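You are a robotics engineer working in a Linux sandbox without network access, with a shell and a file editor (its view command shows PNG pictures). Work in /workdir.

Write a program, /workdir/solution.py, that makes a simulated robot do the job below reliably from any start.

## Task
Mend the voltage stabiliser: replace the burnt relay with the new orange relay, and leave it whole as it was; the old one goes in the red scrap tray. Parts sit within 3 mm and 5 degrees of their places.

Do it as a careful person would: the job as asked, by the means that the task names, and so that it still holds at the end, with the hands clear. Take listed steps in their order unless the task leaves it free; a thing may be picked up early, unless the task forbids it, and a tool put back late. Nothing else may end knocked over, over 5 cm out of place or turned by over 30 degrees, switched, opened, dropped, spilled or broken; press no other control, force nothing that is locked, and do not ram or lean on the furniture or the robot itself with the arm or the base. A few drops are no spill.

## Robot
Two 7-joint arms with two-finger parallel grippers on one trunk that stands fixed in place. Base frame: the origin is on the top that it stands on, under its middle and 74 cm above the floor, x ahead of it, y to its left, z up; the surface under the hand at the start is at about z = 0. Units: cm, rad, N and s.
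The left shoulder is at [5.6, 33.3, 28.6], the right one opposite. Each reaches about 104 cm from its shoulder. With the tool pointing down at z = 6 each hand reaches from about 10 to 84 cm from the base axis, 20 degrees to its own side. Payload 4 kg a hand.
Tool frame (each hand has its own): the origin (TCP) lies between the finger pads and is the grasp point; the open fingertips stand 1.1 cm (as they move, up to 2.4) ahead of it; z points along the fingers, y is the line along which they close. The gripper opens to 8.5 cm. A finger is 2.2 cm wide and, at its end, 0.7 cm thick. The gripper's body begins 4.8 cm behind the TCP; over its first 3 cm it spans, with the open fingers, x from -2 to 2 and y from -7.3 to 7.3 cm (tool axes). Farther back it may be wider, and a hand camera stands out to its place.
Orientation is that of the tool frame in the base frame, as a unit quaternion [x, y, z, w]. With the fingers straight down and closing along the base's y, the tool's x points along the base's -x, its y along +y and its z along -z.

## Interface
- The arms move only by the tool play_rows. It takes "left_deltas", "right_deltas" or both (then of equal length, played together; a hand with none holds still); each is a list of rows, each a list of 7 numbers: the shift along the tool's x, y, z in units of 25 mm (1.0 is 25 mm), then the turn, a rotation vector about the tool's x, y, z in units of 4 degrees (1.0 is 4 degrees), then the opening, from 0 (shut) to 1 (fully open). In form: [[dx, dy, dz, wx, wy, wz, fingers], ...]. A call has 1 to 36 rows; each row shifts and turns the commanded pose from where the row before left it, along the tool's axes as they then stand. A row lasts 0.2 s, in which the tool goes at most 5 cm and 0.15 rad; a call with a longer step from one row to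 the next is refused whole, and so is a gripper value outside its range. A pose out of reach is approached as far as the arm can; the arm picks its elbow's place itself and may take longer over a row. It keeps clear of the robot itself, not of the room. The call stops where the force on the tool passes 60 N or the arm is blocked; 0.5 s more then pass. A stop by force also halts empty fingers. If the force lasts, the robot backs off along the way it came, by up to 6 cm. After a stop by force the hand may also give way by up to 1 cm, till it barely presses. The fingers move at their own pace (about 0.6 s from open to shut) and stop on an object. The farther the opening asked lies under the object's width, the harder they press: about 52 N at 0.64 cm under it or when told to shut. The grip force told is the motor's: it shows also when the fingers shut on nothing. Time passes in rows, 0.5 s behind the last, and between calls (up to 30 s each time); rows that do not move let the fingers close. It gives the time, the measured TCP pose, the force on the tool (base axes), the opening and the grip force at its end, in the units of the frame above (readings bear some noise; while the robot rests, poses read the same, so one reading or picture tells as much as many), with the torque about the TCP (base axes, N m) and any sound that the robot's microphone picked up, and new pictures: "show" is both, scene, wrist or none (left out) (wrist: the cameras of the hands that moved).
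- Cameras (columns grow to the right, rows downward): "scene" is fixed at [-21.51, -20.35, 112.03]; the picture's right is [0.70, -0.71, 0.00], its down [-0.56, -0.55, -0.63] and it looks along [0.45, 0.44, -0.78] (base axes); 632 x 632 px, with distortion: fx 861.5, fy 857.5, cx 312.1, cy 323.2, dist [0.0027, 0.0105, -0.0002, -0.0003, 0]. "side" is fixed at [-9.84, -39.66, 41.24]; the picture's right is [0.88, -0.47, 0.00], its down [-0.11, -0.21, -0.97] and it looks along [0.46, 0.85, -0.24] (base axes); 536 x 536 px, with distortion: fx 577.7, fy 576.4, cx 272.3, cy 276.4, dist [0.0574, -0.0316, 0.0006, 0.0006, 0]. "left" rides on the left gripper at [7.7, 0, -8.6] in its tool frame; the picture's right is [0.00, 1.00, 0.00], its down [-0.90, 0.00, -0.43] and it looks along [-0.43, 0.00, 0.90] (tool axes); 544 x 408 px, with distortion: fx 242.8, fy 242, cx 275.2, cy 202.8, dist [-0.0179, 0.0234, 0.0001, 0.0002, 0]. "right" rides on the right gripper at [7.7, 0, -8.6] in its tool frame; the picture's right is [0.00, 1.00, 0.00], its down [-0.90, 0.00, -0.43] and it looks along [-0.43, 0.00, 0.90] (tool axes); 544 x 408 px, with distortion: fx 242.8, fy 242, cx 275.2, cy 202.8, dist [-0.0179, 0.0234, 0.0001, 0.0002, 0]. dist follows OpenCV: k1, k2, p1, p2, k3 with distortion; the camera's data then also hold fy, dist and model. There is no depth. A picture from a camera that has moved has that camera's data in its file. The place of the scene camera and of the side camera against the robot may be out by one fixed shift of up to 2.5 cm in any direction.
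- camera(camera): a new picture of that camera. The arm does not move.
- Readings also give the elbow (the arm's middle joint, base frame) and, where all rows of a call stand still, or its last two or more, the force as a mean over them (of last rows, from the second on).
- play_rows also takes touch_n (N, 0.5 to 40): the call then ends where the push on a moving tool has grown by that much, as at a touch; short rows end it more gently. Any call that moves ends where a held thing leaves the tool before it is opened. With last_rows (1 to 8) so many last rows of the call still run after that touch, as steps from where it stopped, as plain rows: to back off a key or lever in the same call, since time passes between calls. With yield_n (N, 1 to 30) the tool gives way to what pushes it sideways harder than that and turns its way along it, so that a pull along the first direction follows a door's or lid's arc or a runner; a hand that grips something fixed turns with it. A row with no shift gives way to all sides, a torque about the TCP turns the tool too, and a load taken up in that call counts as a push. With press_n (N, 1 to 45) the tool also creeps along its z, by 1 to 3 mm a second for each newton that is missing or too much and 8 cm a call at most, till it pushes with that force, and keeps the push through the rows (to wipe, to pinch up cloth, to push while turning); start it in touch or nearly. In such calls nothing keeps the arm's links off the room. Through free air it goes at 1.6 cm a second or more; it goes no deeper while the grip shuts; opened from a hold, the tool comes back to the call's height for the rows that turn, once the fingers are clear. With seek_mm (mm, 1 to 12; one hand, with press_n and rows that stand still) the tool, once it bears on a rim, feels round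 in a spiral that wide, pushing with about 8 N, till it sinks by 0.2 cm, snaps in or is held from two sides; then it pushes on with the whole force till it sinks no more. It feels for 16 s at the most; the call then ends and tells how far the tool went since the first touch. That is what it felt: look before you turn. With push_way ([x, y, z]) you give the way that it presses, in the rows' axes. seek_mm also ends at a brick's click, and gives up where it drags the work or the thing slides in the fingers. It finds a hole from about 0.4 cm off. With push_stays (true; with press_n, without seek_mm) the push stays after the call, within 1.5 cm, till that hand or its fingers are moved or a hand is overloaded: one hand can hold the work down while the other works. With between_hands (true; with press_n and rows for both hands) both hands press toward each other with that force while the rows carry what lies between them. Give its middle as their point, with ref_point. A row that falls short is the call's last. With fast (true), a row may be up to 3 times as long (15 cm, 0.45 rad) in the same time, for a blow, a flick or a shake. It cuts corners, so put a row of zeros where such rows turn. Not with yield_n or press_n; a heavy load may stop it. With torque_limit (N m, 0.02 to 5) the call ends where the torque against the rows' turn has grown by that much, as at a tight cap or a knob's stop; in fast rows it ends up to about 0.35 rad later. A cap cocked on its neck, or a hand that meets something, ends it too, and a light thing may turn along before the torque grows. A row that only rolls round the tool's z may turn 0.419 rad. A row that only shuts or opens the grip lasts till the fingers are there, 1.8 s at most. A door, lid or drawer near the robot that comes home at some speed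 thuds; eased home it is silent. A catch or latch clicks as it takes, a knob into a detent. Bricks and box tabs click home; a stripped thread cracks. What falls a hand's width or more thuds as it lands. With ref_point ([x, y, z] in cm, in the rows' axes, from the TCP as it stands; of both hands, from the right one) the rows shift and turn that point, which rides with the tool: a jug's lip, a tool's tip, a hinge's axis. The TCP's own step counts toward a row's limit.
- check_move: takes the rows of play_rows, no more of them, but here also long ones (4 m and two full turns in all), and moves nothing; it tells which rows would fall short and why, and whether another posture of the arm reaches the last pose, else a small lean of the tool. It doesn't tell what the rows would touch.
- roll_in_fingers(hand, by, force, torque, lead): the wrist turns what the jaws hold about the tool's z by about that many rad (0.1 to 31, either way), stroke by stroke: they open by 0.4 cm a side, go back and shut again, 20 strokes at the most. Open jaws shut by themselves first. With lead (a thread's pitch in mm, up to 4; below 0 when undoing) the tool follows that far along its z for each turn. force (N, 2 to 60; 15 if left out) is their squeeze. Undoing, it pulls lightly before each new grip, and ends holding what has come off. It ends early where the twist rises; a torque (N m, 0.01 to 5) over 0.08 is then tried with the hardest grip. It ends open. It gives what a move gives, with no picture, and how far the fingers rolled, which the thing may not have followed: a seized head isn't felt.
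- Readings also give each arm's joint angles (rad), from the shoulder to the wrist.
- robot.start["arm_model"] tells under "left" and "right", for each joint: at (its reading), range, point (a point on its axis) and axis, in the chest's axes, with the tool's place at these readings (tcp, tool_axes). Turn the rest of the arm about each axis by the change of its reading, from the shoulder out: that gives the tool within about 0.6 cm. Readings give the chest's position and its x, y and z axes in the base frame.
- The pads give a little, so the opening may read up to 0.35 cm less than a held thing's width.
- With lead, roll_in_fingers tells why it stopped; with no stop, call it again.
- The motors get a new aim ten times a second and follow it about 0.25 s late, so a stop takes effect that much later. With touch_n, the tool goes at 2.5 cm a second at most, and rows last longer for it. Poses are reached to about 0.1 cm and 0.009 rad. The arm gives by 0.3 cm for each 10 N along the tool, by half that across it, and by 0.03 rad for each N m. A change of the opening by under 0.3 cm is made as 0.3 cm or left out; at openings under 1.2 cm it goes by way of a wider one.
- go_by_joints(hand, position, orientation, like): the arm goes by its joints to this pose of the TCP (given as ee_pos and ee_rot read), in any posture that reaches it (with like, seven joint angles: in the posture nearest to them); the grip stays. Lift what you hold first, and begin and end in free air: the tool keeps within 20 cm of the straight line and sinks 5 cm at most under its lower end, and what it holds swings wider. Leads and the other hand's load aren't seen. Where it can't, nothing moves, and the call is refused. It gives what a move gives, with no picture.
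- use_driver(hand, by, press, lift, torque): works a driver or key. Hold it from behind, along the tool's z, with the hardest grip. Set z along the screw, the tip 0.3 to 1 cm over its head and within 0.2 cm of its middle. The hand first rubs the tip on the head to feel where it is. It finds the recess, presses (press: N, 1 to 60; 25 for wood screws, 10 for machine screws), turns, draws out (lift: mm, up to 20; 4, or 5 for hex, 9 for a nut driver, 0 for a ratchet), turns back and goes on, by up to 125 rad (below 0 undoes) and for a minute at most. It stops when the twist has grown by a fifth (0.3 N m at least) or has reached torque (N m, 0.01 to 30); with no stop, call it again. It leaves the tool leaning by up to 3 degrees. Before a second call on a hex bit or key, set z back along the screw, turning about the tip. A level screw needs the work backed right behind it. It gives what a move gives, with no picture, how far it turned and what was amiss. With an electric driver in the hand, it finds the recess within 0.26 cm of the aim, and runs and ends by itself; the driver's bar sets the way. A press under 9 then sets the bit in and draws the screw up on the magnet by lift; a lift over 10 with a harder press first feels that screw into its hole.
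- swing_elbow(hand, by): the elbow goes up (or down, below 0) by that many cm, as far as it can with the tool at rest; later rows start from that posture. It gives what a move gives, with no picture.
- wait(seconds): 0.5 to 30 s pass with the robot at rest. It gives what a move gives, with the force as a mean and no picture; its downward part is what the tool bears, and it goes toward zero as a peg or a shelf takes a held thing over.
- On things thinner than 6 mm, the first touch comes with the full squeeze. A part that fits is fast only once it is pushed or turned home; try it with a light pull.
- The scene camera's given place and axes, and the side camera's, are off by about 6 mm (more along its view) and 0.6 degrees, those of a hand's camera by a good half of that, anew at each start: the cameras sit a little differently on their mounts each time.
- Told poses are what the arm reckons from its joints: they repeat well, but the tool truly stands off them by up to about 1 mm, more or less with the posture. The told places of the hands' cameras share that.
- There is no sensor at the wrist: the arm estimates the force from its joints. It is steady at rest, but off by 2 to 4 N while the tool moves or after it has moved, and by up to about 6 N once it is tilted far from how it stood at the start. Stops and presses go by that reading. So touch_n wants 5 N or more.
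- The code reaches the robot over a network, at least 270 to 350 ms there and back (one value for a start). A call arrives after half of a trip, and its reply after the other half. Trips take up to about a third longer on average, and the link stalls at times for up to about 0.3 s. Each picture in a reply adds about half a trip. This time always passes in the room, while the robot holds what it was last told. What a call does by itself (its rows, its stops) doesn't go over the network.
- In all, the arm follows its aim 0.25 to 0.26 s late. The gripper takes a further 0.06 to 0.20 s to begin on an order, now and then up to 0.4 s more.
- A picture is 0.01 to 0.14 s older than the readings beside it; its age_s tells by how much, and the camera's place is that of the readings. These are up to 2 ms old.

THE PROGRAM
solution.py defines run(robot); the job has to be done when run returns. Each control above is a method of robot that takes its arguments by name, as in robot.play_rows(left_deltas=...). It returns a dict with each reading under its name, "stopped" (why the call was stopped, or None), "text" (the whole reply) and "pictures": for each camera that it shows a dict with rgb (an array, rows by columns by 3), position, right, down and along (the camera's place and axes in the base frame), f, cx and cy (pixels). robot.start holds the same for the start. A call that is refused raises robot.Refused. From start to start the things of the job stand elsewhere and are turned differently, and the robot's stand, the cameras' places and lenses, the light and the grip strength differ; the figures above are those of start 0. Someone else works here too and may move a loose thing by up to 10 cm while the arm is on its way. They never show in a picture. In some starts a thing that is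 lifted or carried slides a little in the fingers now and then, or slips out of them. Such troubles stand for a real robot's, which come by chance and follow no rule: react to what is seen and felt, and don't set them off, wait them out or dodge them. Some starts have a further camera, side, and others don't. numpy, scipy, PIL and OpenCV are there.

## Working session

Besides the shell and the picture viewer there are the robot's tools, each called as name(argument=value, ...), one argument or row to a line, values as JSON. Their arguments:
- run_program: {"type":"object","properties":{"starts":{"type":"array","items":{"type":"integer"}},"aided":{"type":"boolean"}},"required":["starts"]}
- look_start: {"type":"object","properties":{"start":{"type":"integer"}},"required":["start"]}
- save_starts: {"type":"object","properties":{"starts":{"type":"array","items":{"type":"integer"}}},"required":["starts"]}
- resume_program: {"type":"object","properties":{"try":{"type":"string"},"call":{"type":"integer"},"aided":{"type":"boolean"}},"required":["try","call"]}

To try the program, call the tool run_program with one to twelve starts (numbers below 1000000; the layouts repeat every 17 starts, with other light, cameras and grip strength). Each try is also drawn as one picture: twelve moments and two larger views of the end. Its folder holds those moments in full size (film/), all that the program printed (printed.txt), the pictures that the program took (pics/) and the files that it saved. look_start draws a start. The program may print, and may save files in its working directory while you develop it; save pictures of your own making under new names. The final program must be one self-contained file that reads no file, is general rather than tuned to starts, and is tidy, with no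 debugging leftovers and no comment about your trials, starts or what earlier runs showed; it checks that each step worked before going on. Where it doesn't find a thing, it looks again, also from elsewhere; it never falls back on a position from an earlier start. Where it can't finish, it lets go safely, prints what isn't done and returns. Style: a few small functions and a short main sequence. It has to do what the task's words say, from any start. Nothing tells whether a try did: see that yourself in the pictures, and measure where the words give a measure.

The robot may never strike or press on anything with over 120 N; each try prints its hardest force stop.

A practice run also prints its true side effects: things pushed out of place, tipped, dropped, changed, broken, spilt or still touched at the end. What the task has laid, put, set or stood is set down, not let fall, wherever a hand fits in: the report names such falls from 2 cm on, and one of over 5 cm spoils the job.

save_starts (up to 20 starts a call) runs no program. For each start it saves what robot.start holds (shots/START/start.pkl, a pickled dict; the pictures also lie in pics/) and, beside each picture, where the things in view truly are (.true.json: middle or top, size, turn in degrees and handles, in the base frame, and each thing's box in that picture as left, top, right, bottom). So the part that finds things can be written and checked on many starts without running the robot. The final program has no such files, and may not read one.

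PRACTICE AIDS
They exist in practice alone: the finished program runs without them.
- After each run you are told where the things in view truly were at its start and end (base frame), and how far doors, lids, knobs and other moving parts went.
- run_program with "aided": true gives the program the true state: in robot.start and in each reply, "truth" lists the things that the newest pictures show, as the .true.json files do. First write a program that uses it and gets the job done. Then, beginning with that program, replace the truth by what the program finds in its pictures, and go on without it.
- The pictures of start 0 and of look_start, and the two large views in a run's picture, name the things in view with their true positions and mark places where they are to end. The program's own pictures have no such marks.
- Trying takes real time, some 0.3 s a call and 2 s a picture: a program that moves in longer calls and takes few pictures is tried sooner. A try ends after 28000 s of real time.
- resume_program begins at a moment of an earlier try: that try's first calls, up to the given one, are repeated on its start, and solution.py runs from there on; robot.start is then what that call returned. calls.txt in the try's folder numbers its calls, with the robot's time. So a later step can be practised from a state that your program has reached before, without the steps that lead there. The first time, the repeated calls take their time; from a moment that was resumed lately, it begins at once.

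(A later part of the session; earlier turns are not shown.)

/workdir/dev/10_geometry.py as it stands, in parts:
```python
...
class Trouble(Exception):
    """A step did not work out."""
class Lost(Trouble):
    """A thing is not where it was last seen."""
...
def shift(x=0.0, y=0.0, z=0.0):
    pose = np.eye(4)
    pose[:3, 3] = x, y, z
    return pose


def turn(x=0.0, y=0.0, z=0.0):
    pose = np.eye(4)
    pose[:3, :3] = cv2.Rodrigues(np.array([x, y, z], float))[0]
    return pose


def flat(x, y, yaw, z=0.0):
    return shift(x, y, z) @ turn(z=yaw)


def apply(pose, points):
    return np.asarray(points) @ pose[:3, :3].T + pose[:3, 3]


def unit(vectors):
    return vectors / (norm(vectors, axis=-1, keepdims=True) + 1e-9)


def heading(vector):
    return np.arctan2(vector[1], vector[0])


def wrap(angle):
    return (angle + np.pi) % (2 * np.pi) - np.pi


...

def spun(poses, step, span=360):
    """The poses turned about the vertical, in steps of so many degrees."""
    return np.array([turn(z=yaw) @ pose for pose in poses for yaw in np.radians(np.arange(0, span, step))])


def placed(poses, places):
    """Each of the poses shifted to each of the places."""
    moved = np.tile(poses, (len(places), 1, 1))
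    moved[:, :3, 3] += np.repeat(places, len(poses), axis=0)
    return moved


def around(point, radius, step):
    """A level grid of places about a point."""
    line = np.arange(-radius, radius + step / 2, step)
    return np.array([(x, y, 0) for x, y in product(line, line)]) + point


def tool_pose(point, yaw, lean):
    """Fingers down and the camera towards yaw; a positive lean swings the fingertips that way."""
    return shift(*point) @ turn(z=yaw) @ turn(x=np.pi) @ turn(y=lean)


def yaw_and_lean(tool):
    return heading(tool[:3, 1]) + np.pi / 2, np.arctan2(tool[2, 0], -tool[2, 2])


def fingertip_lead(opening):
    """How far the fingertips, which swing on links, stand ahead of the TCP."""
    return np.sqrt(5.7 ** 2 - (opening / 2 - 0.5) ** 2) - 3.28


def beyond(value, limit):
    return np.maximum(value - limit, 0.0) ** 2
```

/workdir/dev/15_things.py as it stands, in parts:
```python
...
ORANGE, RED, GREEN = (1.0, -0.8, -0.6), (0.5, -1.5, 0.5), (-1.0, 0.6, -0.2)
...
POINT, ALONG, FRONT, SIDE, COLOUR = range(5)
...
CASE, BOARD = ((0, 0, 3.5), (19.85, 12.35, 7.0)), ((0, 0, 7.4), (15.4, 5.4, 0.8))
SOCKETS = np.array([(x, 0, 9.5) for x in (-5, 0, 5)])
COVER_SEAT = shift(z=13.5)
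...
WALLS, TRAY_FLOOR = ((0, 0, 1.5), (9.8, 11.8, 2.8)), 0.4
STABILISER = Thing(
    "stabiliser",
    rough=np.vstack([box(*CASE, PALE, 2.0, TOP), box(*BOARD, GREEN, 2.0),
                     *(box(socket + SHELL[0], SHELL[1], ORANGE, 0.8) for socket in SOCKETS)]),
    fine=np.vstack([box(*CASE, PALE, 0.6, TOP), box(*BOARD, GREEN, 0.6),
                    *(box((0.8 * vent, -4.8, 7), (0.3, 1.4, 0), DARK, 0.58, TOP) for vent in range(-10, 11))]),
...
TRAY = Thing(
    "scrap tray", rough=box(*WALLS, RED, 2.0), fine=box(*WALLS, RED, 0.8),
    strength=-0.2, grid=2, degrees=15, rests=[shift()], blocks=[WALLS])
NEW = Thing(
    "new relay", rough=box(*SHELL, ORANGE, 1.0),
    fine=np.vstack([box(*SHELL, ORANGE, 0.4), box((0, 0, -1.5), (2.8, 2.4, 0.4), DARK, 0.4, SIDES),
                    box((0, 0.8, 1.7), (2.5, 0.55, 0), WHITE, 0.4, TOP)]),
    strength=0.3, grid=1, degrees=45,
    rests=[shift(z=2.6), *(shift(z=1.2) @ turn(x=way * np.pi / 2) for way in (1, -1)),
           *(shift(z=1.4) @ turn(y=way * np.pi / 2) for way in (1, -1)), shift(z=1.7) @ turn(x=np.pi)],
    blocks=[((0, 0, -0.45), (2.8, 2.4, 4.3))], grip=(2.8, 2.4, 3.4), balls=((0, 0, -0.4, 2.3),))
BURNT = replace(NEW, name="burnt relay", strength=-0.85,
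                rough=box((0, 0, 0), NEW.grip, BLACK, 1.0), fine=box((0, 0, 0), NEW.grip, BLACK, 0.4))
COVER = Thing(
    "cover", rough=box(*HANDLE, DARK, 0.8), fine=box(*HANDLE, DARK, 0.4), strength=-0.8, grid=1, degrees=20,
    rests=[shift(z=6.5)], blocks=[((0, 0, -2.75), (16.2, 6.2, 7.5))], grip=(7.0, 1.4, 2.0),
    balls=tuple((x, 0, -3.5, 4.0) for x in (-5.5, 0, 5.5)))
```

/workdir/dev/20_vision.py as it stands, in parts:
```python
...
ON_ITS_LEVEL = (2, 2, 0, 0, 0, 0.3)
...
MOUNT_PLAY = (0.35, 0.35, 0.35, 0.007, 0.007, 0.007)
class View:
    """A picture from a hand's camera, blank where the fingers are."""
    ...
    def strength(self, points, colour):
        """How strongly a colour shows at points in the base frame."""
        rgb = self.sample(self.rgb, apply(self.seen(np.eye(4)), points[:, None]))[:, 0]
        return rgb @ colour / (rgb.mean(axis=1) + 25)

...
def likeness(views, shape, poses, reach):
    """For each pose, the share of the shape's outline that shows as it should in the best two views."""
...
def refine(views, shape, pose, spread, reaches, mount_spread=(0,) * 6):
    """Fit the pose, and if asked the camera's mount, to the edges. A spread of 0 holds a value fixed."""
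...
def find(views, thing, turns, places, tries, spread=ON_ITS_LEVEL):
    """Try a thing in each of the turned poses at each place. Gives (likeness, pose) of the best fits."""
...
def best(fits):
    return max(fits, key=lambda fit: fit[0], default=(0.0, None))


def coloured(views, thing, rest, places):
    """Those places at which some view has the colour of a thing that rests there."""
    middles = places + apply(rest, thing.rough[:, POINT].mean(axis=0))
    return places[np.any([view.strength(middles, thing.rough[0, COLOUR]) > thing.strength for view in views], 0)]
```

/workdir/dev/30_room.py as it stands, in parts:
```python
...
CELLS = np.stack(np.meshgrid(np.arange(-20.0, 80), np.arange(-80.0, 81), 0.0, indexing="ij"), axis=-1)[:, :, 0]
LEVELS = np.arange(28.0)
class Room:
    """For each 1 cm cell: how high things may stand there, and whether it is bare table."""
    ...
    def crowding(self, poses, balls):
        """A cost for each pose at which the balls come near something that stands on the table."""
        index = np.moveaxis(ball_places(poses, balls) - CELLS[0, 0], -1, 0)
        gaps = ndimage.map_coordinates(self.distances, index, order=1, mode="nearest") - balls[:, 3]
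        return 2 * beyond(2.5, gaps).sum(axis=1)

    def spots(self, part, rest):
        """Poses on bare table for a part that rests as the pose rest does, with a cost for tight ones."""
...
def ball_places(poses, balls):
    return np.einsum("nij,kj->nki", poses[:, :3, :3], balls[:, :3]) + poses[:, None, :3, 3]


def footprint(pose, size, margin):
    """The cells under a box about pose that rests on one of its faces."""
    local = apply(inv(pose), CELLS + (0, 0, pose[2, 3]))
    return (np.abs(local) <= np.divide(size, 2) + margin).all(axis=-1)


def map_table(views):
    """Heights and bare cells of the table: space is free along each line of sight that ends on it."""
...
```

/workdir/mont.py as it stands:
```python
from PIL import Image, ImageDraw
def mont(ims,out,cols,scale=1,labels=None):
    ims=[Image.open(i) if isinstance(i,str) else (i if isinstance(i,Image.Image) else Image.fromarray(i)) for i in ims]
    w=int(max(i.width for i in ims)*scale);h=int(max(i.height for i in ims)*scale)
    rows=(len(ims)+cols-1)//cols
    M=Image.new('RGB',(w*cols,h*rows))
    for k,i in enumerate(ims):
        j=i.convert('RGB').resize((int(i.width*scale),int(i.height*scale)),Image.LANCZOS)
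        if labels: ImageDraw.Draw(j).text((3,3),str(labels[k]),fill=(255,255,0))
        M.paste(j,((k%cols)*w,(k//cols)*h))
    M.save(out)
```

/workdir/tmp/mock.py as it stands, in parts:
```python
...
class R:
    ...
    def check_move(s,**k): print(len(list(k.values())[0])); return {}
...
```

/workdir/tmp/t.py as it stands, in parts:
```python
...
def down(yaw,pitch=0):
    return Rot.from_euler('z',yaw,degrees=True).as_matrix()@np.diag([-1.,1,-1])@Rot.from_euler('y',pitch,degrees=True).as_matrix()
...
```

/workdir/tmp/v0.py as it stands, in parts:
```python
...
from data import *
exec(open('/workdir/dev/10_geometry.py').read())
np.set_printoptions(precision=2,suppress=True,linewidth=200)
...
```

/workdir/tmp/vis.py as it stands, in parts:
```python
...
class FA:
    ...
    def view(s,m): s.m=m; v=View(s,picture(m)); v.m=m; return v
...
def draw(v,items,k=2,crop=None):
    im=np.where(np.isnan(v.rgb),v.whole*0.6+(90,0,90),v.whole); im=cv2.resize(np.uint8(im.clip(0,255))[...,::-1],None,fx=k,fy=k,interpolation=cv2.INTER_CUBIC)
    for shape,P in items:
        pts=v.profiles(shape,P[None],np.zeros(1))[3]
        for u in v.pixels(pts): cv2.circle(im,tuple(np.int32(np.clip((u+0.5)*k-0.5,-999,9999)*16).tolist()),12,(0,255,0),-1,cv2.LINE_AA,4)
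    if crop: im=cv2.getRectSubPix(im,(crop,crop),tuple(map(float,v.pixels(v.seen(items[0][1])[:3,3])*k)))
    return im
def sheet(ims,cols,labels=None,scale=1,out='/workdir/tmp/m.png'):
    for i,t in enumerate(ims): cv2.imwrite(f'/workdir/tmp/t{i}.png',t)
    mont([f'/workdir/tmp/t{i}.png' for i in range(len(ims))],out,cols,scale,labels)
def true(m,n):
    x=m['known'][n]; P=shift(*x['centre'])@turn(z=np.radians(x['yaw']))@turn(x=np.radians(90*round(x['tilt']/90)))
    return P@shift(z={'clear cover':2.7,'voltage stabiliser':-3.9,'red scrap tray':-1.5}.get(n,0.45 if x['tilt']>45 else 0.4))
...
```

```bash
cd /workdir && python - <<'EOF'
t=open('dev/15_things.py').read()
t=t.replace('''    rests=[shift(z=2.6), *(shift(z=1.2) @ turn(x=way * np.pi / 2) for way in (1, -1)),
           *(shift(z=1.4) @ turn(y=way * np.pi / 2) for way in (1, -1)), shift(z=1.7) @ turn(x=np.pi)],
''','''    rests=[shift(z=z) @ turn(x=np.radians(tilt)) for z, tilt in ((2.6, 0), (1.2, 90), (1.2, -90), (1.7, 180))],
''')
open('dev/15_things.py','w').write(t)
EOF
cat > dev/40_arm.py <<'EOF'
# ---------------------------------------------------------------- the arms

FULL_OPENING = 8.5
HOVER = 6.0
# Balls (x, y, z, radius) in the tool frame around the knuckles, the cameras, the hand and the wrist.
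HAND = np.array([(0, 3.2, -2, 1.5), (0, -3.2, -2, 1.5), (0, 4.6, -6, 2.2), (0, -4.6, -6, 2.2),
                 (8, 0, -9.3, 2.6), (6, 3, -15, 2.5), (6, -3, -15, 2.5), (-4, 0, -11, 2.4),
                 (0, 0, -10, 4.4), (0, 0, -16, 4.6), (0, 0, -23, 5), (0, 0, -31, 7)])
FINGERTIPS = np.array([(0, 2.6, 1.2, 1.2), (0, -2.6, 1.2, 1.2)])


class Arm:
    """One arm: its last readings, what it holds, and its moves."""

    def __init__(self, robot, side):
        model = robot.start["arm_model"][side]
        joints = np.array([*model["point"], model["tcp"]]) + robot.start["chest position"]
        self.robot, self.side, self.reply = robot, side, robot.start
        self.shoulder = np.array([*joints[0, :2], joints[1, 2]])
        self.links = norm(np.diff(joints[1::2], axis=0), axis=1)
        self.roll_sign = np.sign(model["axis"][0][2])
        self.outward = np.sign(self.shoulder[1])
        self.opening = FULL_OPENING
        self.part, self.in_hand = None, None
        self.mount_error = np.zeros(6)
        self.sounds, self.mishaps = [], []

    def read(self, name):
        return self.reply[f"{self.side}_{name}"]

    def pose(self):
        return shift(*self.read("ee_pos")) @ turn(*Rotation.from_quat(self.read("ee_rot")).as_rotvec())

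    def look(self):
        return View(self, self.robot.camera(camera=self.side)["pictures"][self.side])

    def rows(self, path, step, swing):
        rows = []
        for a, b in zip([self.pose(), *path], path):
            move = inv(a) @ b
            spin = Rotation.from_matrix(move[:3, :3]).as_rotvec()
            count = int(max(norm(move[:3, 3]) / step, norm(spin) / swing)) + 1
            for i in range(count):
                ahead = move[:3, 3] @ turn(*spin * i / count)[:3, :3]
                rows.append([*ahead / count / 2.5, *np.degrees(spin) / count / 4,
                             self.opening / FULL_OPENING])
        return np.array(rows).tolist()

    def follow(self, path, step=3.5, **options):
        """Move through the poses of path. Returns why the arm stopped early, or None."""
        rows = self.rows(path, step, 0.13)
        for i in range(0, len(rows), 36):
            self.reply = self.robot.play_rows(**{f"{self.side}_deltas": rows[i:i + 36]}, **options)
            self.sounds.append(self.reply.get("heard") or "")
            if self.part and self.read("opening") < min(self.part.grip) - 0.5:
                part, self.part = self.part, None
                raise Trouble(f"the {part.name} has left the fingers")
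            if self.reply["stopped"]:
                break
        return self.reply["stopped"]

    def can_follow(self, path):
        try:
            reply = self.robot.check_move(**{f"{self.side}_deltas": self.rows(path, 100, 3)})
        except self.robot.Refused:
            return False
        return f"{self.side} hand would fall short" not in reply

    def rise(self, height, step=2.5, **options):
        return self.follow([shift(z=height) @ self.pose()], step, **options)

    def fingers(self, opening):
        self.opening = min(opening, FULL_OPENING)
        self.follow([self.pose()])

    def press(self, force, **options):
        self.follow([self.pose()] * 8, press_n=force, push_way=(-self.pose()[2, :3]).tolist(), **options)

    def ease_off(self):
        for _ in range(6):
            if self.read("ft_force")[2] > 10:
                self.rise(0.022 * self.read("ft_force")[2], 0.3)

    def let_go(self):
        self.part = None
        self.fingers(self.read("opening") + 1.2)
        self.rise(HOVER)
        self.fingers(FULL_OPENING)

    def last_heard(self, sound, other):
        """Whether a sound was heard, and the other one not since."""
        sounds = " ".join(self.sounds)
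        return sounds.rfind(sound) > sounds.rfind(other)

    def strain(self, tools):
        """A cost for tool poses that bring the arm, with its elbow up, near the ends of its joints."""
        upper, fore, hand = self.links
        span = tools[:, :3, 3] - hand * tools[:, :3, 2] - self.shoulder
        length, along, hinge = norm(span, axis=1), unit(span), unit(np.cross([0, 0, 1], span))
        cosine = np.clip((length ** 2 + fore ** 2 - upper ** 2) / (2 * length * fore), -1, 1)[:, None]
        forearm = cosine * along + np.sqrt(1 - cosine ** 2) * np.cross(hinge, along)
        x, y, z = np.einsum("nij,ni->jn", tools[:, :3, :3], forearm)
        forward_bend = np.sum(np.cross(forearm, tools[:, :3, 2]) * hinge, axis=1)
        return (10 * beyond(26.0, length) + beyond(length, 67.0) + beyond(16.0, norm(span[:, :2], axis=1))
                + 300 * beyond(np.arccos(np.clip(z, -1, 1)), 1.8) + 100 * beyond(0.25, forward_bend)
                + 30 * beyond(np.abs(np.arctan2(y, x)), 2.6) + 30 * beyond(np.abs(heading(span.T)), 1.9))

    def cost(self, room, tools):
        """A cost for tool poses: strain, and nearness to things, to the table and to earlier mishaps."""
        heights = ball_places(tools, HAND)[..., 2] - HAND[:, 3]
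        costs = 10 * beyond(1.5, heights).sum(axis=1) + 0.1 * beyond(17.0, heights[:, -1])
        for distance, angle in (apart(tools, pose) for pose in self.mishaps):
            costs += 15 * (distance < 4) * (angle < 0.4)
        return costs + self.strain(tools) + room.crowding(tools, HAND) + 0.2 * room.crowding(tools, FINGERTIPS)

    def polar(self, tool):
        """A tool pose as radius, bearing and height about the arm's foot, twist and lean."""
        out = tool[:2, 3] - self.shoulder[:2]
        yaw, lean = yaw_and_lean(tool)
        return np.array([norm(out), heading(out), tool[2, 3], wrap(yaw - heading(out)), lean])

    def from_polar(self, radius, bearing, height, twist, lean):
        point = apply(flat(*self.shoulder[:2], bearing), [radius, 0, height])
        return tool_pose(point, bearing + twist, lean)

    def route(self, room, start, goal, part, in_hand):
        """The lowest clear way: up, round the arm's foot, and down."""
        a, b = self.polar(start), self.polar(goal)
        if np.allclose(start, self.pose()):
            joints = self.read("joint angles")
            twist = self.roll_sign * (joints[4] + joints[6])
            a[3] = twist + wrap(a[3] - twist)
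        load = [(*apply(in_hand, ball[:3]), ball[3]) for ball in (part.balls if part else ())]
        balls, arcs = np.vstack([HAND, FINGERTIPS, *load]), []
        for height in range(8, 45, 2):
            a[2], b[2] = max(a[2], height), max(b[2], height)
            arc = np.array([self.from_polar(*point) for point in np.linspace(a, b, 25)])
            arcs.append((room.crowding(arc, balls).sum() + 0.2 * self.strain(arc).max() + 0.1 * height, arc))
        return [*min(arcs, key=lambda entry: entry[0])[1][::3], goal]

    def route_to(self, room, goal):
        return self.route(room, self.pose(), goal, self.part, self.in_hand)

    def travel(self, room, goal):
        stopped = self.follow(self.route_to(room, goal))
        if stopped or apart(self.pose(), goal)[0] > 1.0:
            raise Trouble(f"the {self.side} hand did not get to its place ({stopped})")

    def travel_to_best(self, room, tools, penalties, above=0.0):
        """Travel to, or above, the cheapest of the tool poses that is in reach, and give its index."""
        for index in cheapest(penalties + self.cost(room, tools) + way_cost(self.pose(), tools), 30):
            goal = shift(z=above) @ tools[index]
            if self.can_follow([*self.route_to(room, goal), tools[index]]):
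                self.travel(room, goal)
                return index
        raise Trouble(f"the {self.side} hand finds no way to its place")


def way_cost(start, tools):
    distance, angle = apart(tools, start)
    return 0.04 * distance + 0.3 * angle


def cheapest(costs, count):
    """Indices of the few cheapest choices that are fit for use."""
    order = np.argsort(costs)
    return order[np.take(costs, order) < 150][:count]


def grips(arm, room, part, at):
    """The ways to pinch a part between two upright faces: (cost, tool pose in the part's frame)."""
    level = [axis for axis in (0, 1) if abs(at[2, axis]) < 0.5]
    underside = at[2, 3] - np.abs(at[2, :3]) @ part.grip / 2
    for axis, side, lean in product(level, (1, -1), np.radians(np.arange(-60, 61, 5))):
        tool = tool_pose(at[:3, 3], heading(at[:3, axis]) + side * np.pi / 2, lean)
        lowest = at[2, 3] - 0.7 * np.cos(lean) - 1.1 * abs(np.sin(lean))
        tool = shift(z=max(underside + 0.3 - lowest, 0)) @ tool @ shift(z=0.7 - fingertip_lead(part.grip[axis]))
        yield arm.cost(room, tool[None])[0] + 4 * lean ** 2 + part.grip[axis], inv(at) @ tool


def choose_grip(arm, room, part, at, goals, penalties):
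    """The grip with which the arm best takes the part to one of the goals."""
    choices = []
    for cost, grip in grips(arm, room, part, at):
        if cost < 150 and len(goals):
            costs = cost + penalties + arm.cost(room, goals @ grip) + way_cost(at @ grip, goals @ grip)
            choices.append((costs.min(), grip, goals[costs.argmin()]))
    for index in cheapest([choice[0] for choice in choices], 20):
        _, grip, goal = choices[index]
        above, above_goal = shift(z=HOVER) @ [at, goal] @ grip
        onward = arm.route(room, above, above_goal, part, inv(grip))
        log('   grip?', round(_, 1), arm.polar(at @ grip), goal[:3, 3], arm.polar(goal @ grip))  # DEV
        if arm.can_follow([*arm.route_to(room, above), at @ grip, *onward, goal @ grip]):
            return grip
    raise Trouble(f"the {arm.side} hand finds no way to move the {part.name}")


EOF
cat > dev/50_bench.py <<'EOF'
# ---------------------------------------------------------------- knowing where things are

SURE = 0.35


class Bench:
    """What is known of the work place, and the arm that works there."""

    def __init__(self, robot):
        self.arm, self.idle_arm = Arm(robot, "right"), Arm(robot, "left")
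        self.heights, self.bare = np.full(CELLS.shape[:2], LEVELS[-1]), np.zeros(CELLS.shape[:2], bool)
        self.overview, self.surveys = [], 0
        self.loose = {}  # the poses of the things that rest by themselves
        self.seats = {COVER: COVER_SEAT}  # where the parts belong, in the stabiliser's frame
        self.seated = {COVER, BURNT}

    def seat(self, part):
        return self.where(STABILISER) @ self.seats[part]

    def where(self, thing):
        if thing in self.seated:
            return self.seat(thing)
        if thing not in self.loose:
            self.locate(thing)
        return self.loose[thing]

    def note(self, thing, pose):
        """From now on the thing's own shape stands for it in the map."""
        self.loose[thing] = pose
        centre, size = thing.blocks[0]
        self.heights[footprint(pose @ shift(*centre), size, 2.0)] = 0

    def room(self, without=None):
        poses = dict(self.loose)
        if STABILISER in poses and COVER in self.seated:
            poses[COVER] = self.seat(COVER)
        poses.pop(without, None)
        things = [(pose @ shift(*centre), size) for thing, pose in poses.items() for centre, size in thing.blocks]
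        feet = [(shift(*arm.shoulder), (9, 9, 50)) for arm in (self.arm, self.idle_arm)]
        mast = [(shift(), (12, 10, 26)), (shift(x=-6), (13, 5, 100))]
        return Room(self.heights, self.bare, things + feet + mast)

    def change_arms(self):
        arm = self.arm
        arm.travel(self.room(), arm.from_polar(28, 0.3 * arm.outward, 38, arm.polar(arm.pose())[3], 0))
        self.arm, self.idle_arm = self.idle_arm, arm

    def survey(self):
        """Look over the table from high up, from other places each time."""
        arm, views = self.arm, []
        radius, offset = (28, 36)[self.surveys % 2], (0, -18, 15)[self.surveys % 3]
        self.surveys += 1
        for bearing in np.radians(np.add((45, 5, -40, -80), offset)) * arm.outward:
            arm.travel(self.room(), arm.from_polar(radius, bearing, 38, 0, 0.2))
            views.append(arm.look())
        self.overview, (self.heights, self.bare) = views, map_table(views)
        for thing, pose in self.loose.items():
            self.note(thing, pose)

    def close_view(self, point, twist, distance):
        """A picture of a point from one side."""
        yaw = heading(point - self.arm.shoulder) + twist
        ahead = np.array([7.7, 0, -8.6]) + distance * unit([-0.3, 0, 0.95])
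        options = np.array(list(product((-0.6, -0.3, 0, 0.3, 0.6), np.arange(-0.5, 0.7, 0.16), (0, 4, 8))))
        tools = np.array([tool_pose(point, yaw + more, lean) @ shift(*-ahead) @ shift(z=-back)
                          for more, lean, back in options])
        self.arm.travel_to_best(self.room(), tools, (options - (0, 0.15, 0)) ** 2 @ (3, 3, 0.2))
        return self.arm.look()

    def guesses(self, thing):
        """Poses at which the overview shows something like the thing, the likeliest first."""
        near = ndimage.distance_transform_edt(~self.bare) < (5 if thing.grip else 12)
        places, others = CELLS.copy(), np.full((1, 3), np.inf)
        if thing.grip:
            on_case = footprint(self.where(STABILISER) @ shift(*CASE[0]), CASE[1], 0)
            places[on_case, 2], near[on_case] = BOARD[0][2], True
            others = apply(self.where(STABILISER), [s for s in SOCKETS if s[0] != self.seats[NEW][0, 3]])
        else:
            near &= self.room().heights > 2
        places = places[::thing.grid, ::thing.grid][near[::thing.grid, ::thing.grid]]
        places = places[norm(places[:, None, :2] - others[:, :2], axis=2).min(axis=1) > 3]
        fits = [fit for rest in thing.rests[:2] for fit in find(
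            self.overview, thing, spun([rest], thing.degrees), coloured(self.overview, thing, rest, places), 12)]
        for score, pose in sorted(fits, key=lambda fit: -fit[0]):
            if score > 0.2 and norm(others[:, :2] - pose[:2, 3], axis=1).min() > 2.5:
                others = np.vstack([others, pose[:3, 3]])
                log('   guess', thing.name, round(score, 2), pose[:3, 3])  # DEV
                yield pose

    def inspect(self, thing, guess):
        """Fit a thing, in whichever way it rests, to close pictures from two sides."""
        point = apply(guess, thing.fine[:, POINT].mean(axis=0))
        views = [self.close_view(point, twist, 21 if thing.grip else 25) for twist in (1.3, -1.3)]
        if thing is STABILISER:
            return self.study(views, guess)
        floor = guess[2, 3] - thing.rests[0 if guess[2, 2] > 0.9 else 1][2, 3]
        places = around((*guess[:2, 3], floor), 2, 1)
        fits = [fit for rest in thing.rests for fit in find(views, thing, spun([rest], thing.degrees), places, 8)]
        log('   rests', np.array([best([f for f in fits if abs(f[1][2, :3] @ r[2, :3] - 1) < 0.1])[0] for r in thing.rests]))  # DEV
        return best(fits)

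    def study(self, views, guess):
        """Fit the stabiliser together with the camera's mount, and see which relay is not orange."""
        mount_error = self.arm.mount_error
        pose = best([(0.0, guess), *find(views, STABILISER, turns_of(guess, 180), around(guess[:3, 3], 2, 1), 2)])[1]
        pose = refine(views, STABILISER.rough, pose, ON_ITS_LEVEL, (1.2, 0.6), MOUNT_PLAY)
        pose = refine(self.overview + views, STABILISER.fine, pose, ON_ITS_LEVEL, (0.4, 0.4), MOUNT_PLAY)
        score, pose = best(find(views, STABILISER, turns_of(pose, 180), pose[None, :3, 3], 2))
        if score < 0.6:
            self.arm.mount_error = mount_error
            return 0.0, None
        if NEW not in self.seats:
            points = apply(pose, (SOCKETS[:, None] + around((0, 0, 0), 0.8, 0.8)).reshape(-1, 3))
            orange = np.nansum([view.strength(points, ORANGE).reshape(len(SOCKETS), -1) for view in views], (0, 2))
            self.seats[NEW] = self.seats[BURNT] = shift(*SOCKETS[orange.argmin()])
            log('   orange', orange, 'mount', self.arm.mount_error[:3], np.degrees(self.arm.mount_error[3:]))  # DEV
        return score, pose

    def locate(self, thing):
        if not self.overview:
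            self.survey()
        for _, guess in zip(range(3), self.guesses(thing)):
            score, pose = self.inspect(thing, guess)
            report('inspect', thing, score, pose)  # DEV
            if score > SURE + 0.1:
                return self.note(thing, pose)
        raise Lost(f"the {thing.name} was not found")

    def check(self, thing):
        """Look at a thing from where the hand is, and give its corrected pose."""
        if thing in self.seated:
            return self.check(STABILISER) @ self.seats[thing]
        pose = self.loose.pop(thing)
        turns = turns_of(pose, 90 if thing is NEW and pose[2, 2] > 0.9 else 360)
        score, pose = best(find([self.arm.look()], thing, turns, around(pose[:3, 3], 1, 0.5), len(turns) + 1))
        report('check', thing, score, pose)  # DEV
        if score < SURE:
            raise Lost(f"the {thing.name} is not where it was")
        self.loose[thing] = pose
        return pose

    def confirm(self, thing):
        """Make sure that a thing has stayed as it was while the hand came close."""
        thing = STABILISER if thing in self.seated else thing
        score = likeness([self.arm.look()], thing.fine, self.loose[thing][None], 0.4)[0]
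        report('confirm', thing, score, self.loose[thing])  # DEV
        if score < 0.2:
            raise Trouble(f"the {thing.name} has moved")


EOF
cat > dev/60_job.py <<'EOF'
# ---------------------------------------------------------------- handling the parts

def pick(bench, part, goals, penalties=0.0):
    """Take a part up in a grip that suits the goals."""
    arm, at = bench.arm, bench.where(part)
    grip = choose_grip(arm, bench.room(without=part), part, at, goals, penalties)
    arm.travel(bench.room(), shift(z=HOVER) @ at @ grip)
    at, expected = bench.check(part), at
    if apart(at, expected)[1] > 0.4:
        raise Trouble(f"the {part.name} is turned")
    width = np.abs(grip[:3, 1]) @ part.grip
    arm.fingers(width + (1.2 if part in bench.seated else 2.0))
    if arm.follow([shift(z=HOVER - 1) @ at @ grip, at @ grip], 1.0, touch_n=10):
        raise Trouble(f"the fingers met something on the way to the {part.name}")
    bench.confirm(part)
    arm.fingers(0)
    if abs(arm.read("opening") - width) > 0.6:
        bench.loose.pop(part, None)
        raise Trouble(f"the fingers did not close on the {part.name}")
    arm.part, arm.in_hand, arm.sounds = part, inv(grip), []
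    pull_free(bench, part)


def pull_free(bench, part):
    arm = bench.arm
    bench.loose.pop(part, None)
    try:
        arm.rise(2.2, 0.25)
    finally:
        if arm.last_heard("pop", "snap"):
            bench.seated.discard(part)
    if arm.read("ft_force")[2] < -20:
        arm.rise(-2.2, 0.25)
        arm.let_go()
        raise Trouble(f"the {part.name} does not come free")
    bench.seated.discard(part)
    arm.rise(HOVER - 2.2)


def bring(bench, part, goals, penalties=0.0):
    """Bring a part over the best of the goals, and give that goal's index."""
    arm = bench.arm
    if arm.part is not part:
        pick(bench, part, goals, penalties)
    return arm.travel_to_best(bench.room(), goals @ inv(arm.in_hand), penalties, HOVER)


def set_down(bench, goal):
    arm, part = bench.arm, bench.arm.part
    tool = goal @ inv(arm.in_hand)
    if arm.follow([shift(z=HOVER - 1) @ tool, shift(z=1.5) @ tool], 1.0, touch_n=8):
        raise Trouble(f"something is under the {part.name}")
    if not arm.follow([shift(z=-1.0) @ tool], 0.15, touch_n=6):
        raise Trouble(f"nothing bears the {part.name}")
    log('   set', arm.pose()[:3, 3] - tool[:3, 3])  # DEV
    bench.loose[part] = goal
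    arm.let_go()


def free_spots(bench, part, rest):
    """Poses on the table for a part, with penalties for those where it is hard to take up again."""
    arm, seat, room = bench.arm, bench.seat(part), bench.room(without=part)
    goals, penalties = room.spots(part, rest)
    if rest[2, 2] > 0.9:
        later = sorted(grips(arm, room, part, seat), key=lambda entry: entry[0])[:12]
    else:
        later = [(30, inv(rest) @ tool_pose(rest[:3, 3], heading(-rest[:, 2]), 0.85) @ shift(z=-1.8))]
    penalties += np.min([cost + arm.cost(room, goals @ grip) for cost, grip in later], axis=0)
    for other, pose in bench.loose.items():
        if other.grip and other is not part:
            penalties += 0.1 * beyond(18.0, apart(goals, pose)[0])
    return goals, penalties


def put_aside(bench, part, rests):
    goals, penalties = map(np.concatenate, zip(*(free_spots(bench, part, rest) for rest in rests)))
    set_down(bench, goals[bring(bench, part, goals, penalties)])
    bench.check(part)


def push_home(bench, part):
    """Push the held part into its seat, feeling about for it if need be. Tells whether it snapped in."""
    arm = bench.arm
    tool = bench.check(STABILISER) @ bench.seats[part] @ inv(arm.in_hand)
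    if arm.follow([shift(z=HOVER - 1) @ tool, shift(z=2.2) @ tool], 1.0, touch_n=8):
        return False
    bench.confirm(STABILISER)
    arm.sounds = []
    arm.follow([shift(z=-0.3) @ tool], 0.15, touch_n=8)
    touch = arm.pose()[2, 3] - tool[2, 3]
    log('   touch', arm.pose()[:3, 3] - tool[:3, 3], arm.sounds)  # DEV
    arm.press(45)
    if not arm.last_heard("snap", "pop"):
        log('   NO SNAP', arm.pose()[:3, 3] - tool[:3, 3], arm.sounds)  # DEV
        arm.ease_off()
        arm.follow([shift(z=touch + 0.6) @ tool], 0.5)
        arm.press(40, seek_mm=4)
        arm.press(45)
    log('   pressed', arm.pose()[:3, 3] - tool[:3, 3], arm.sounds)  # DEV
    arm.ease_off()
    log('   eased', arm.pose()[:3, 3] - tool[:3, 3], arm.read('ft_force'))  # DEV
    return arm.last_heard("snap", "pop")


# ---------------------------------------------------------------- the job

def look_around(bench, work):
    if work not in bench.loose:
        bench.change_arms()
    for thing in (work, TRAY, NEW):
        bench.where(thing)


def stand_up(bench, part):
    for _ in range(4):
        if bench.arm.part is not part and bench.where(part)[2, 2] > 0.9:
            return
        put_aside(bench, part, part.rests[:3])
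    raise Trouble(f"the {part.name} does not stand")


def take_off(bench, part):
    if bench.arm.part is part or bench.where(part)[2, 3] > part.rests[0][2, 3] + 3:
        put_aside(bench, part, part.rests[:1])


def scrap(bench, part):
    in_tray = spun([shift(z=TRAY_FLOOR) @ rest for rest in part.rests], 30)
    index = bring(bench, part, bench.where(TRAY) @ in_tray)
    tray = bench.check(TRAY)
    set_down(bench, tray @ in_tray[index])
    if apart(bench.check(TRAY), tray)[0] > 2:
        raise Trouble(f"the {part.name} may have missed the tray")


def fit(bench, part):
    if part not in bench.seated:
        if bench.arm.part is not part:
            stand_up(bench, part)
        bring(bench, part, bench.seat(part)[None])
        if not push_home(bench, part):
            raise Trouble(f"the {part.name} did not snap in")
        bench.seated.add(part)
        bench.arm.let_go()
    score = likeness([bench.arm.look()], part.fine, bench.seat(part)[None], 0.4)[0]
    report('seated', part, score, bench.seat(part))  # DEV


def recover(bench, trouble):
    """Get clear after trouble, and put down what is held unless only its goal has to be found again."""
    arm, bench.overview = bench.arm, []
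    arm.mishaps.append(arm.pose())
    if not arm.part:
        arm.let_go()
    elif not isinstance(trouble, Lost):
        arm.rise(HOVER)
        put_aside(bench, arm.part, arm.part.rests[:3])


def attempt(bench, step, thing):
    """Try a step a few times. Tells whether it worked."""
    trouble = None
    for _ in range(6):
        try:
            if trouble:
                recover(bench, trouble)
            step(bench, thing)
            return True
        except (Trouble, bench.arm.robot.Refused) as error:
            trouble = error
            print(f"Trouble: {error}.")
    return False


def run(robot):
    bench = Bench(robot)
    steps = [(look_around, STABILISER), (stand_up, NEW), (take_off, COVER), (scrap, BURNT), (fit, NEW), (fit, COVER)]
    while steps and attempt(bench, *steps[0]):
        steps.pop(0)
    for step, thing in steps:
        print(f"Not done: {step.__name__.replace('_', ' ')} the {thing.name}.")
    bench.arm.rise(HOVER)
EOF
cat > dev/90_dev.py <<'EOF'


# DEV harness: logging only
import json, sys, time, builtins
np.set_printoptions(precision=2, suppress=True, linewidth=200)
def log(*a):
    with open('log.txt', 'a') as f: builtins.print(*a, file=f)
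def print(*a):
    log('!!', *a); builtins.print(*a)
KNOWN = {}
TRUE = {'stabiliser': 'voltage stabiliser', 'scrap tray': 'red scrap tray', 'new relay': 'orange relay', 'burnt relay': 'burnt relay', 'cover': 'clear cover'}
def note_truth(r):
    T = r.get('truth') or []
    for x in sorted(T, key=lambda x: x['name'] != 'voltage stabiliser'):
        n = x['name']
        if 'centre' not in x or len(x.get('size', [])) < 3 or n not in TRUE.values(): continue
        if n == 'orange relay':
            s = KNOWN.get('voltage stabiliser')
            if 8.9 < x['centre'][2] < 9.3 and (s is None or 4 < norm(np.subtract(x['centre'], s['centre'])[:2]) < 6): continue
        KNOWN[n] = {k: x.get(k) for k in ('centre', 'yaw', 'tilt')}
def report(tag, thing, score, pose):
    x = KNOWN.get(TRUE[thing.name]); e = ''
    if x and pose is not None:
        c = apply(pose, (0, 0, {'cover': -2.7, 'stabiliser': 3.9, 'scrap tray': 1.5}.get(thing.name, -0.43)))
        e = f"err {c - x['centre']} yaw {np.degrees(wrap(heading(pose[:, 0]) - np.radians(x['yaw']))):.1f} tilt {np.degrees(np.arccos(np.clip(pose[2, 2], -1, 1))):.0f}/{x['tilt']}"
    log(f'{tag} #{SHOT[0] - 1}', thing.name, round(score, 2), None if pose is None else pose[:3, 3], e)
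SHOT = [0]
def _look(self):
    r = self.robot.camera(camera=self.side); note_truth(r); SHOT[0] += 1
    f = sys._getframe(1); tags = []
    while f and len(tags) < 3:
        if f.f_code.co_name[0] != '<': tags.append(f.f_code.co_name)
        f = f.f_back
    with open('meta.txt', 'a') as o: builtins.print(json.dumps(dict(tag=' '.join(tags), side=self.side, tool=self.pose().tolist(), opening=self.read('opening'), mount=self.mount_error.tolist(), known=KNOWN, loose={t.name: p.tolist() for t, p in BENCH[0].loose.items()}, held=self.part and (self.pose() @ self.in_hand).tolist())), file=o)
    if self.part and KNOWN: report('   held', self.part, 0, self.pose() @ self.in_hand)
    return View(self, r['pictures'][self.side])
Arm.look = _look
BENCH = [None]
_attempt = attempt
def attempt(bench, step, thing):
    BENCH[0] = bench
    log('==', step.__name__, thing.name, 't', bench.arm.reply.get('time'), 'cpu', round(time.process_time()))
    return _attempt(bench, step, thing)
EOF
cat > build.sh <<'EOF'
#!/bin/bash
# usage: build.sh dev [extra files] | final
cd /workdir/dev
F="10_geometry.py 15_things.py 20_vision.py 30_room.py 40_arm.py 50_bench.py 60_job.py"
if [ "$1" = final ]; then cat $F | grep -v '# DEV$' > ../solution.py; else shift; cat $F 90_dev.py "$@" > ../solution.py; fi
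cd .. && python -c "import solution" && wc -l solution.py
EOF
chmod +x build.sh; python - <<'EOF'
g=open('/workdir/dev/10_geometry.py').read()
g=g.replace('''def spun(poses, step, span=360):
    """The poses turned about the vertical, in steps of so many degrees."""
    return np.array([turn(z=yaw) @ pose for pose in poses for yaw in np.radians(np.arange(0, span, step))])
''','''def spun(poses, degrees):
    """The poses turned about the vertical, in steps of so many degrees."""
    return np.array([turn(z=yaw) @ pose for pose in poses for yaw in np.radians(np.arange(0, 360, degrees))])


def turns_of(pose, degrees):
    return spun([shift(*-pose[:3, 3]) @ pose], degrees)
''')
open('/workdir/dev/10_geometry.py','w').write(g)
EOF
./build.sh dev
```

```text
951 solution.py
```

run_program(
  starts=[35],
  aided=true,
)

```text
start 35: the program ran to its end; ended at 867 s after 423 calls; force stops 0; side effects: none; picture: runs/018_start35/film.png
truly, at the start (base frame, cm): voltage stabiliser middle [36.0, 22.4, 3.9], turned -84.0 degrees; orange relay middle [35.5, 27.3, 9.1], turned 96.0 degrees; orange relay middle [36.6, 17.4, 9.1], turned 96.0 degrees; orange relay middle [22.7, 26.2, 1.2], turned 53.0 degrees; clear cover middle [36.0, 22.4, 10.8], turned -84.0 degrees; burnt relay middle [36.0, 22.4, 9.1], turned 96.0 degrees; red scrap tray top [28.3, 40.0, 0.4], turned 90.0 degrees; leaflet middle [55.2, 16.5, 13.3], turned -88.0 degrees; relay block middle [26.8, 4.0, 0.8], turned -90.0 degrees; orange pack cover middle [46.3, -15.5, 6.6], turned -90.0 degrees; yellow banana plug middle [40.7, 58.2, 0.6], turned 90.0 degrees; cell holder middle [36.3, -15.5, 0.9], turned -90.0 degrees; red scrap tray middle [28.3, 40.0, 1.5], turned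 -90.0 degrees; yellow banana plug middle [40.7, 63.4, 0.6], turned 90.0 degrees; cell holder middle [26.8, -15.5, 0.9], turned -90.0 degrees; yellow banana lead middle [28.5, 60.8, 0.3]
truly, at the end (base frame, cm): voltage stabiliser middle [36.0, 22.4, 3.9], turned -84.0 degrees; orange relay middle [35.5, 27.3, 9.1], turned 96.0 degrees; orange relay middle [36.6, 17.4, 9.1], turned 96.0 degrees; orange relay middle [40.0, 1.9, 1.2], turned -44.0 degrees; clear cover middle [36.0, 22.4, 10.8], turned -84.0 degrees; burnt relay middle [36.0, 22.4, 9.1], turned 96.0 degrees; red scrap tray top [28.3, 40.0, 0.4], turned 90.0 degrees; relay block middle [26.8, 4.0, 0.8], turned -90.0 degrees; orange pack cover middle [46.3, -15.5, 6.6], turned -90.0 degrees; leaflet middle [55.2, 16.5, 13.3], turned -88.0 degrees; cell holder middle [36.3, -15.5, 0.9], turned -90.0 degrees; cell holder middle [26.8, -15.5, 0.9], turned -90.0 degrees; blue spacer middle [37.3, -27.5, 1.5], turned 90.0 degrees; black thumb nut middle [43.3, -27.5, 0.8], turned 90.0 degrees; teal cell middle [31.6, -45.8, 3.8], turned -60.0 degrees; teal cell middle [27.0, -45.8, 3.8], turned 160.0 degrees
Trouble: the new relay does not stand.
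Trouble: the new relay has moved.
Trouble: the new relay does not stand.
Trouble: the new relay does not stand.
Trouble: the new relay does not stand.
Trouble: the new relay does not stand.
Not done: stand up the new relay.
Not done: take off the cover.
Not done: scrap the burnt relay.
Not done: fit the new relay.
Not done: fit the cover.
```

```bash
cd /workdir && head -40 runs/018_start35/log.txt; grep -B3 -A6 "has moved" runs/018_start35/log.txt; grep -E "^(check|confirm)" runs/018_start35/log.txt | awk '{print $1,$5}' | sort | awk '{a[$1]=a[$1]" "$2} END{for(k in a)print k,a[k]}'
```

```text
== look_around stabiliser t 0.0 cpu 0
   guess stabiliser 0.79 [35.9  22.02  0.  ]
   orange [-1.77 -5.69 -1.91] mount [-0.34 -0.15 -0.24] [-0.23 -0.16 -0.29]
inspect #5 stabiliser 0.9 [36.04 22.37  0.  ] err [ 0.04 -0.03  0.  ] yaw -179.6 tilt 0/0
   guess scrap tray 0.92 [28.22 40.01  0.  ]
   rests [0.96]
inspect #7 scrap tray 0.96 [28.09 40.04  0.  ] err [-0.21  0.04  0.  ] yaw -179.2 tilt 0/0
   guess new relay 0.7 [23.  26.   1.2]
   rests [0.3  0.79 0.76 0.44]
inspect #9 new relay 0.79 [23.08 25.95  1.2 ] err [0.03 0.01 0.  ] yaw 0.3 tilt 90/90
== stand_up new relay t 74.3 cpu 12
   grip? 49.0 [18.91 -0.4   2.85  2.9   0.26] [40.   4.   1.2] [44.79 -0.72  2.85  1.76  0.26]
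check #10 new relay 0.67 [23.04 26.02  1.2 ] err [-0.01  0.07  0.  ] yaw 0.4 tilt 90/90
confirm #11 new relay 0.46 [23.04 26.02  1.2 ] err [-0.01  0.07  0.  ] yaw 0.4 tilt 90/90
   set [-0.03 -0.09  0.02]
check #12 new relay 0.6 [40.62  4.96  1.2 ] err [0.64 1.03 0.  ] yaw -1.6 tilt 90/90
   grip? 33.8 [44.64 -0.69  2.88  1.71  0.35] [40.   4.   1.2] [44.81 -0.72  2.88  1.77  0.35]
check #13 new relay 0.57 [40.6   5.03  1.2 ] err [0.61 1.1  0.  ] yaw 0.5 tilt 90/90
confirm #14 new relay 0.5 [40.6   5.03  1.2 ] err [0.61 1.1  0.  ] yaw 0.5 tilt 90/90
   set [ 0.   -0.1   0.06]
check #15 new relay 0.57 [39.97  3.77  1.2 ] err [0.6  0.93 0.  ] yaw -2.2 tilt 90/90
   grip? 33.3 [44.88 -0.72  2.82  1.73  0.17] [40.   4.   1.2] [44.76 -0.71  2.82  1.76  0.17]
check #16 new relay 0.78 [39.59  3.15  1.2 ] err [0.2  0.32 0.  ] yaw 0.0 tilt 90/90
confirm #17 new relay 0.84 [39.59  3.15  1.2 ] err [0.2  0.32 0.  ] yaw 0.0 tilt 90/90
   set [-0.02  0.03  0.01]
check #18 new relay 0.54 [40.43  4.8   1.2 ] err [0.65 1.17 0.  ] yaw -0.5 tilt 90/90
   grip? 33.7 [44.62 -0.7   2.88  1.74  0.35] [40.   4.   1.2] [44.81 -0.72  2.88  1.77  0.35]
check #19 new relay 0.51 [39.73  3.64  1.2 ] err [-0.06  0.02  0.  ] yaw 0.5 tilt 90/90
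confirm #20 new relay 0.74 [39.73  3.64  1.2 ] err [-0.06  0.02  0.  ] yaw 0.5 tilt 90/90
   set [ 0.03 -0.02  0.03]
check #21 new relay 0.84 [40.06  4.01  1.2 ] err [-0.03 -0.02  0.  ] yaw 0.1 tilt 90/90
!! Trouble: the new relay does not stand.
   grip? 33.3 [44.8  -0.71  2.82  1.76  0.17] [40.   4.   1.2] [44.76 -0.71  2.82  1.76  0.17]
check #22 new relay 0.62 [40.5   4.72  1.2 ] err [0.44 0.67 0.  ] yaw -3.6 tilt 90/90
confirm #23 new relay 0.75 [40.5   4.72  1.2 ] err [0.44 0.67 0.  ] yaw -3.6 tilt 90/90
   set [-0.07 -0.03  0.04]
check #24 new relay 0.51 [39.08  2.63  1.2 ] err [-0.4 -0.6  0. ] yaw 1.1 tilt 90/90
   grip? 33.2 [44.93 -0.74  2.85 -1.35  0.  ] [40.   2.   1.2] [46.03 -0.74  2.85 -1.62  0.  ]
check #25 new relay 0.99 [39.39  3.14  1.2 ] err [-0.09 -0.09  0.  ] yaw -0.3 tilt 90/90
confirm #26 new relay 0.86 [39.39  3.14  1.2 ] err [-0.09 -0.09  0.  ] yaw -0.3 tilt 90/90
   grip? 33.1 [46.09 -0.74  2.85 -1.61  0.  ] [40.   2.   1.2] [46.03 -0.74  2.85 -1.62  0.  ]
check #28 new relay 0.47 [40.64  2.55  1.2 ] err [0.54 0.56 0.  ] yaw 0.2 tilt 90/90
confirm #29 new relay 0.15 [40.64  2.55  1.2 ] err [0.54 0.56 0.  ] yaw 0.2 tilt 90/90
!! Trouble: the new relay has moved.
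   grip? 33.4 [46.11 -0.73  2.85  1.52  0.26] [40.   2.   1.2] [46.01 -0.75  2.85  1.53  0.26]
check #30 new relay 0.5 [40.03  1.9   1.2 ] err [-0.07 -0.09  0.  ] yaw 0.5 tilt 90/90
confirm #31 new relay 0.44 [40.03  1.9   1.2 ] err [-0.07 -0.09  0.  ] yaw 0.5 tilt 90/90
   set [-0.09 -0.03 -0.04]
check #32 new relay 0.51 [39.91  1.97  1.2 ] err [-0.08 -0.03  0.  ] yaw -0.3 tilt 90/90
   grip? 33.3 [45.97 -0.75  2.85  1.53  0.26] [40.   2.   1.2] [46.01 -0.75  2.85  1.53  0.26]
check  0.47 0.47 0.49 0.49 0.49 0.5 0.5 0.51 0.51 0.51 0.51 0.51 0.51 0.52 0.52 0.53 0.53 0.53 0.53 0.53 0.53 0.54 0.54 0.54 0.54 0.54 0.54 0.54 0.55 0.55 0.55 0.57 0.57 0.57 0.6 0.62 0.62 0.67 0.72 0.73 0.75 0.78 0.84 0.99 0.99
confirm  0.15 0.4 0.41 0.41 0.44 0.44 0.46 0.47 0.48 0.48 0.48 0.5 0.53 0.53 0.54 0.58 0.6 0.63 0.63 0.74 0.75 0.84 0.86
```

```bash
cd /workdir && cat > tmp/data.py <<'EOF'
import sys,glob,json,os; sys.path.insert(0,'/workdir')
import numpy as np, cv2
from mont import mont
def shots(r):
    fs=sorted(f for f in glob.glob(f'/workdir/runs/{r}/pics/*.png') if not os.path.basename(f).startswith('000') and ('left' in f or 'right' in f))
    out=[]
    for f,l in zip(fs,open(f'/workdir/runs/{r}/meta.txt')):
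        m=json.loads(l); m['file']=f; m['run']=r; m['tool']=np.array(m['tool']); m['i']=len(out); out.append(m)
    return out
def picture(m):
    p=json.load(open(m['file'][:-3]+'json')); p['rgb']=cv2.imread(m['file'])[...,::-1].copy(); return p
RUNS=[os.path.basename(os.path.dirname(f)) for f in sorted(glob.glob('/workdir/runs/*/meta.txt')) if int(f.split('/')[-2][:3])>=12]
def runs(*n): return [r for r in RUNS if int(r[:3]) in n]
EOF
cat >> tmp/vis.py <<'EOF'

def view(m):
    a=FA(); a.mount_error=np.array(m['mount']); return a.view(m)
EOF
cd tmp && cat > t.py <<'EOF'
from vis import *
S=shots('018_start35'); ims=[]
for i in (10,11,12,16,19,21,24,28):
    m=S[i]; v=view(m); T=true(m,'orange relay'); P=np.array(S[i+1]['loose'].get('new relay',T))
    fits=find([v],NEW,turns_of(T,360),around(T[:3,3],1,0.5),2)
    Q=refine([v],NEW.fine,T,ON_ITS_LEVEL,(0.4,0.4))
    print(i,[(round(s,2),(P[:2,3]-T[:2,3])) for s,P in fits],likeness([v],NEW.fine,Q[None],0.2),Q[:2,3]-T[:2,3])
    if i==12: print(likeness([v],NEW.rough,placed(turns_of(T,360),around(T[:3,3],1,0.5)),0.8).reshape(5,5))
    ims.append(draw(v,[(NEW.fine,best(fits)[1])],3,330))
sheet(ims,4)
EOF
python t.py
```

```text
10 [(np.float64(0.66), array([ 0.14, -0.03])), (np.float64(0.32), array([-0.74,  0.64]))] [0.68] [-0.02  0.09]
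11 [(np.float64(0.41), array([ 0.45, -0.26])), (np.float64(0.42), array([-0.41,  0.46]))] [0.47] [-0.02  0.1 ]
12 [(np.float64(0.44), array([-0.18, -0.31])), (np.float64(0.53), array([0.64, 0.73]))] [0.53] [0.02 0.02]
[[0.65 0.85 0.71 0.43 0.11]
 [0.8  0.94 1.   0.84 0.35]
 [0.91 1.   1.   0.96 0.96]
 [0.87 1.   0.97 0.99 0.96]
 [0.87 0.88 0.89 0.99 0.94]]
16 [(np.float64(0.53), array([-0.01, -0.04])), (np.float64(0.56), array([0.49, 0.75]))] [0.53] [-0.01 -0.04]
19 [(np.float64(0.63), array([-0.15, -0.16])), (np.float64(0.64), array([0.42, 0.62]))] [0.51] [-0.04  0.03]
21 [(np.float64(0.84), array([-0.02, -0.  ])), (np.float64(0.51), array([0.62, 0.73]))] [0.84] [-0.02 -0.  ]
24 [(np.float64(0.51), array([-0.03, -0.06])), (np.float64(0.51), array([0.5 , 0.78]))] [0.51] [-0.03 -0.06]
28 [(np.float64(0.99), array([-0.07, -0.06]))] [0.99] [-0.07 -0.06]
```

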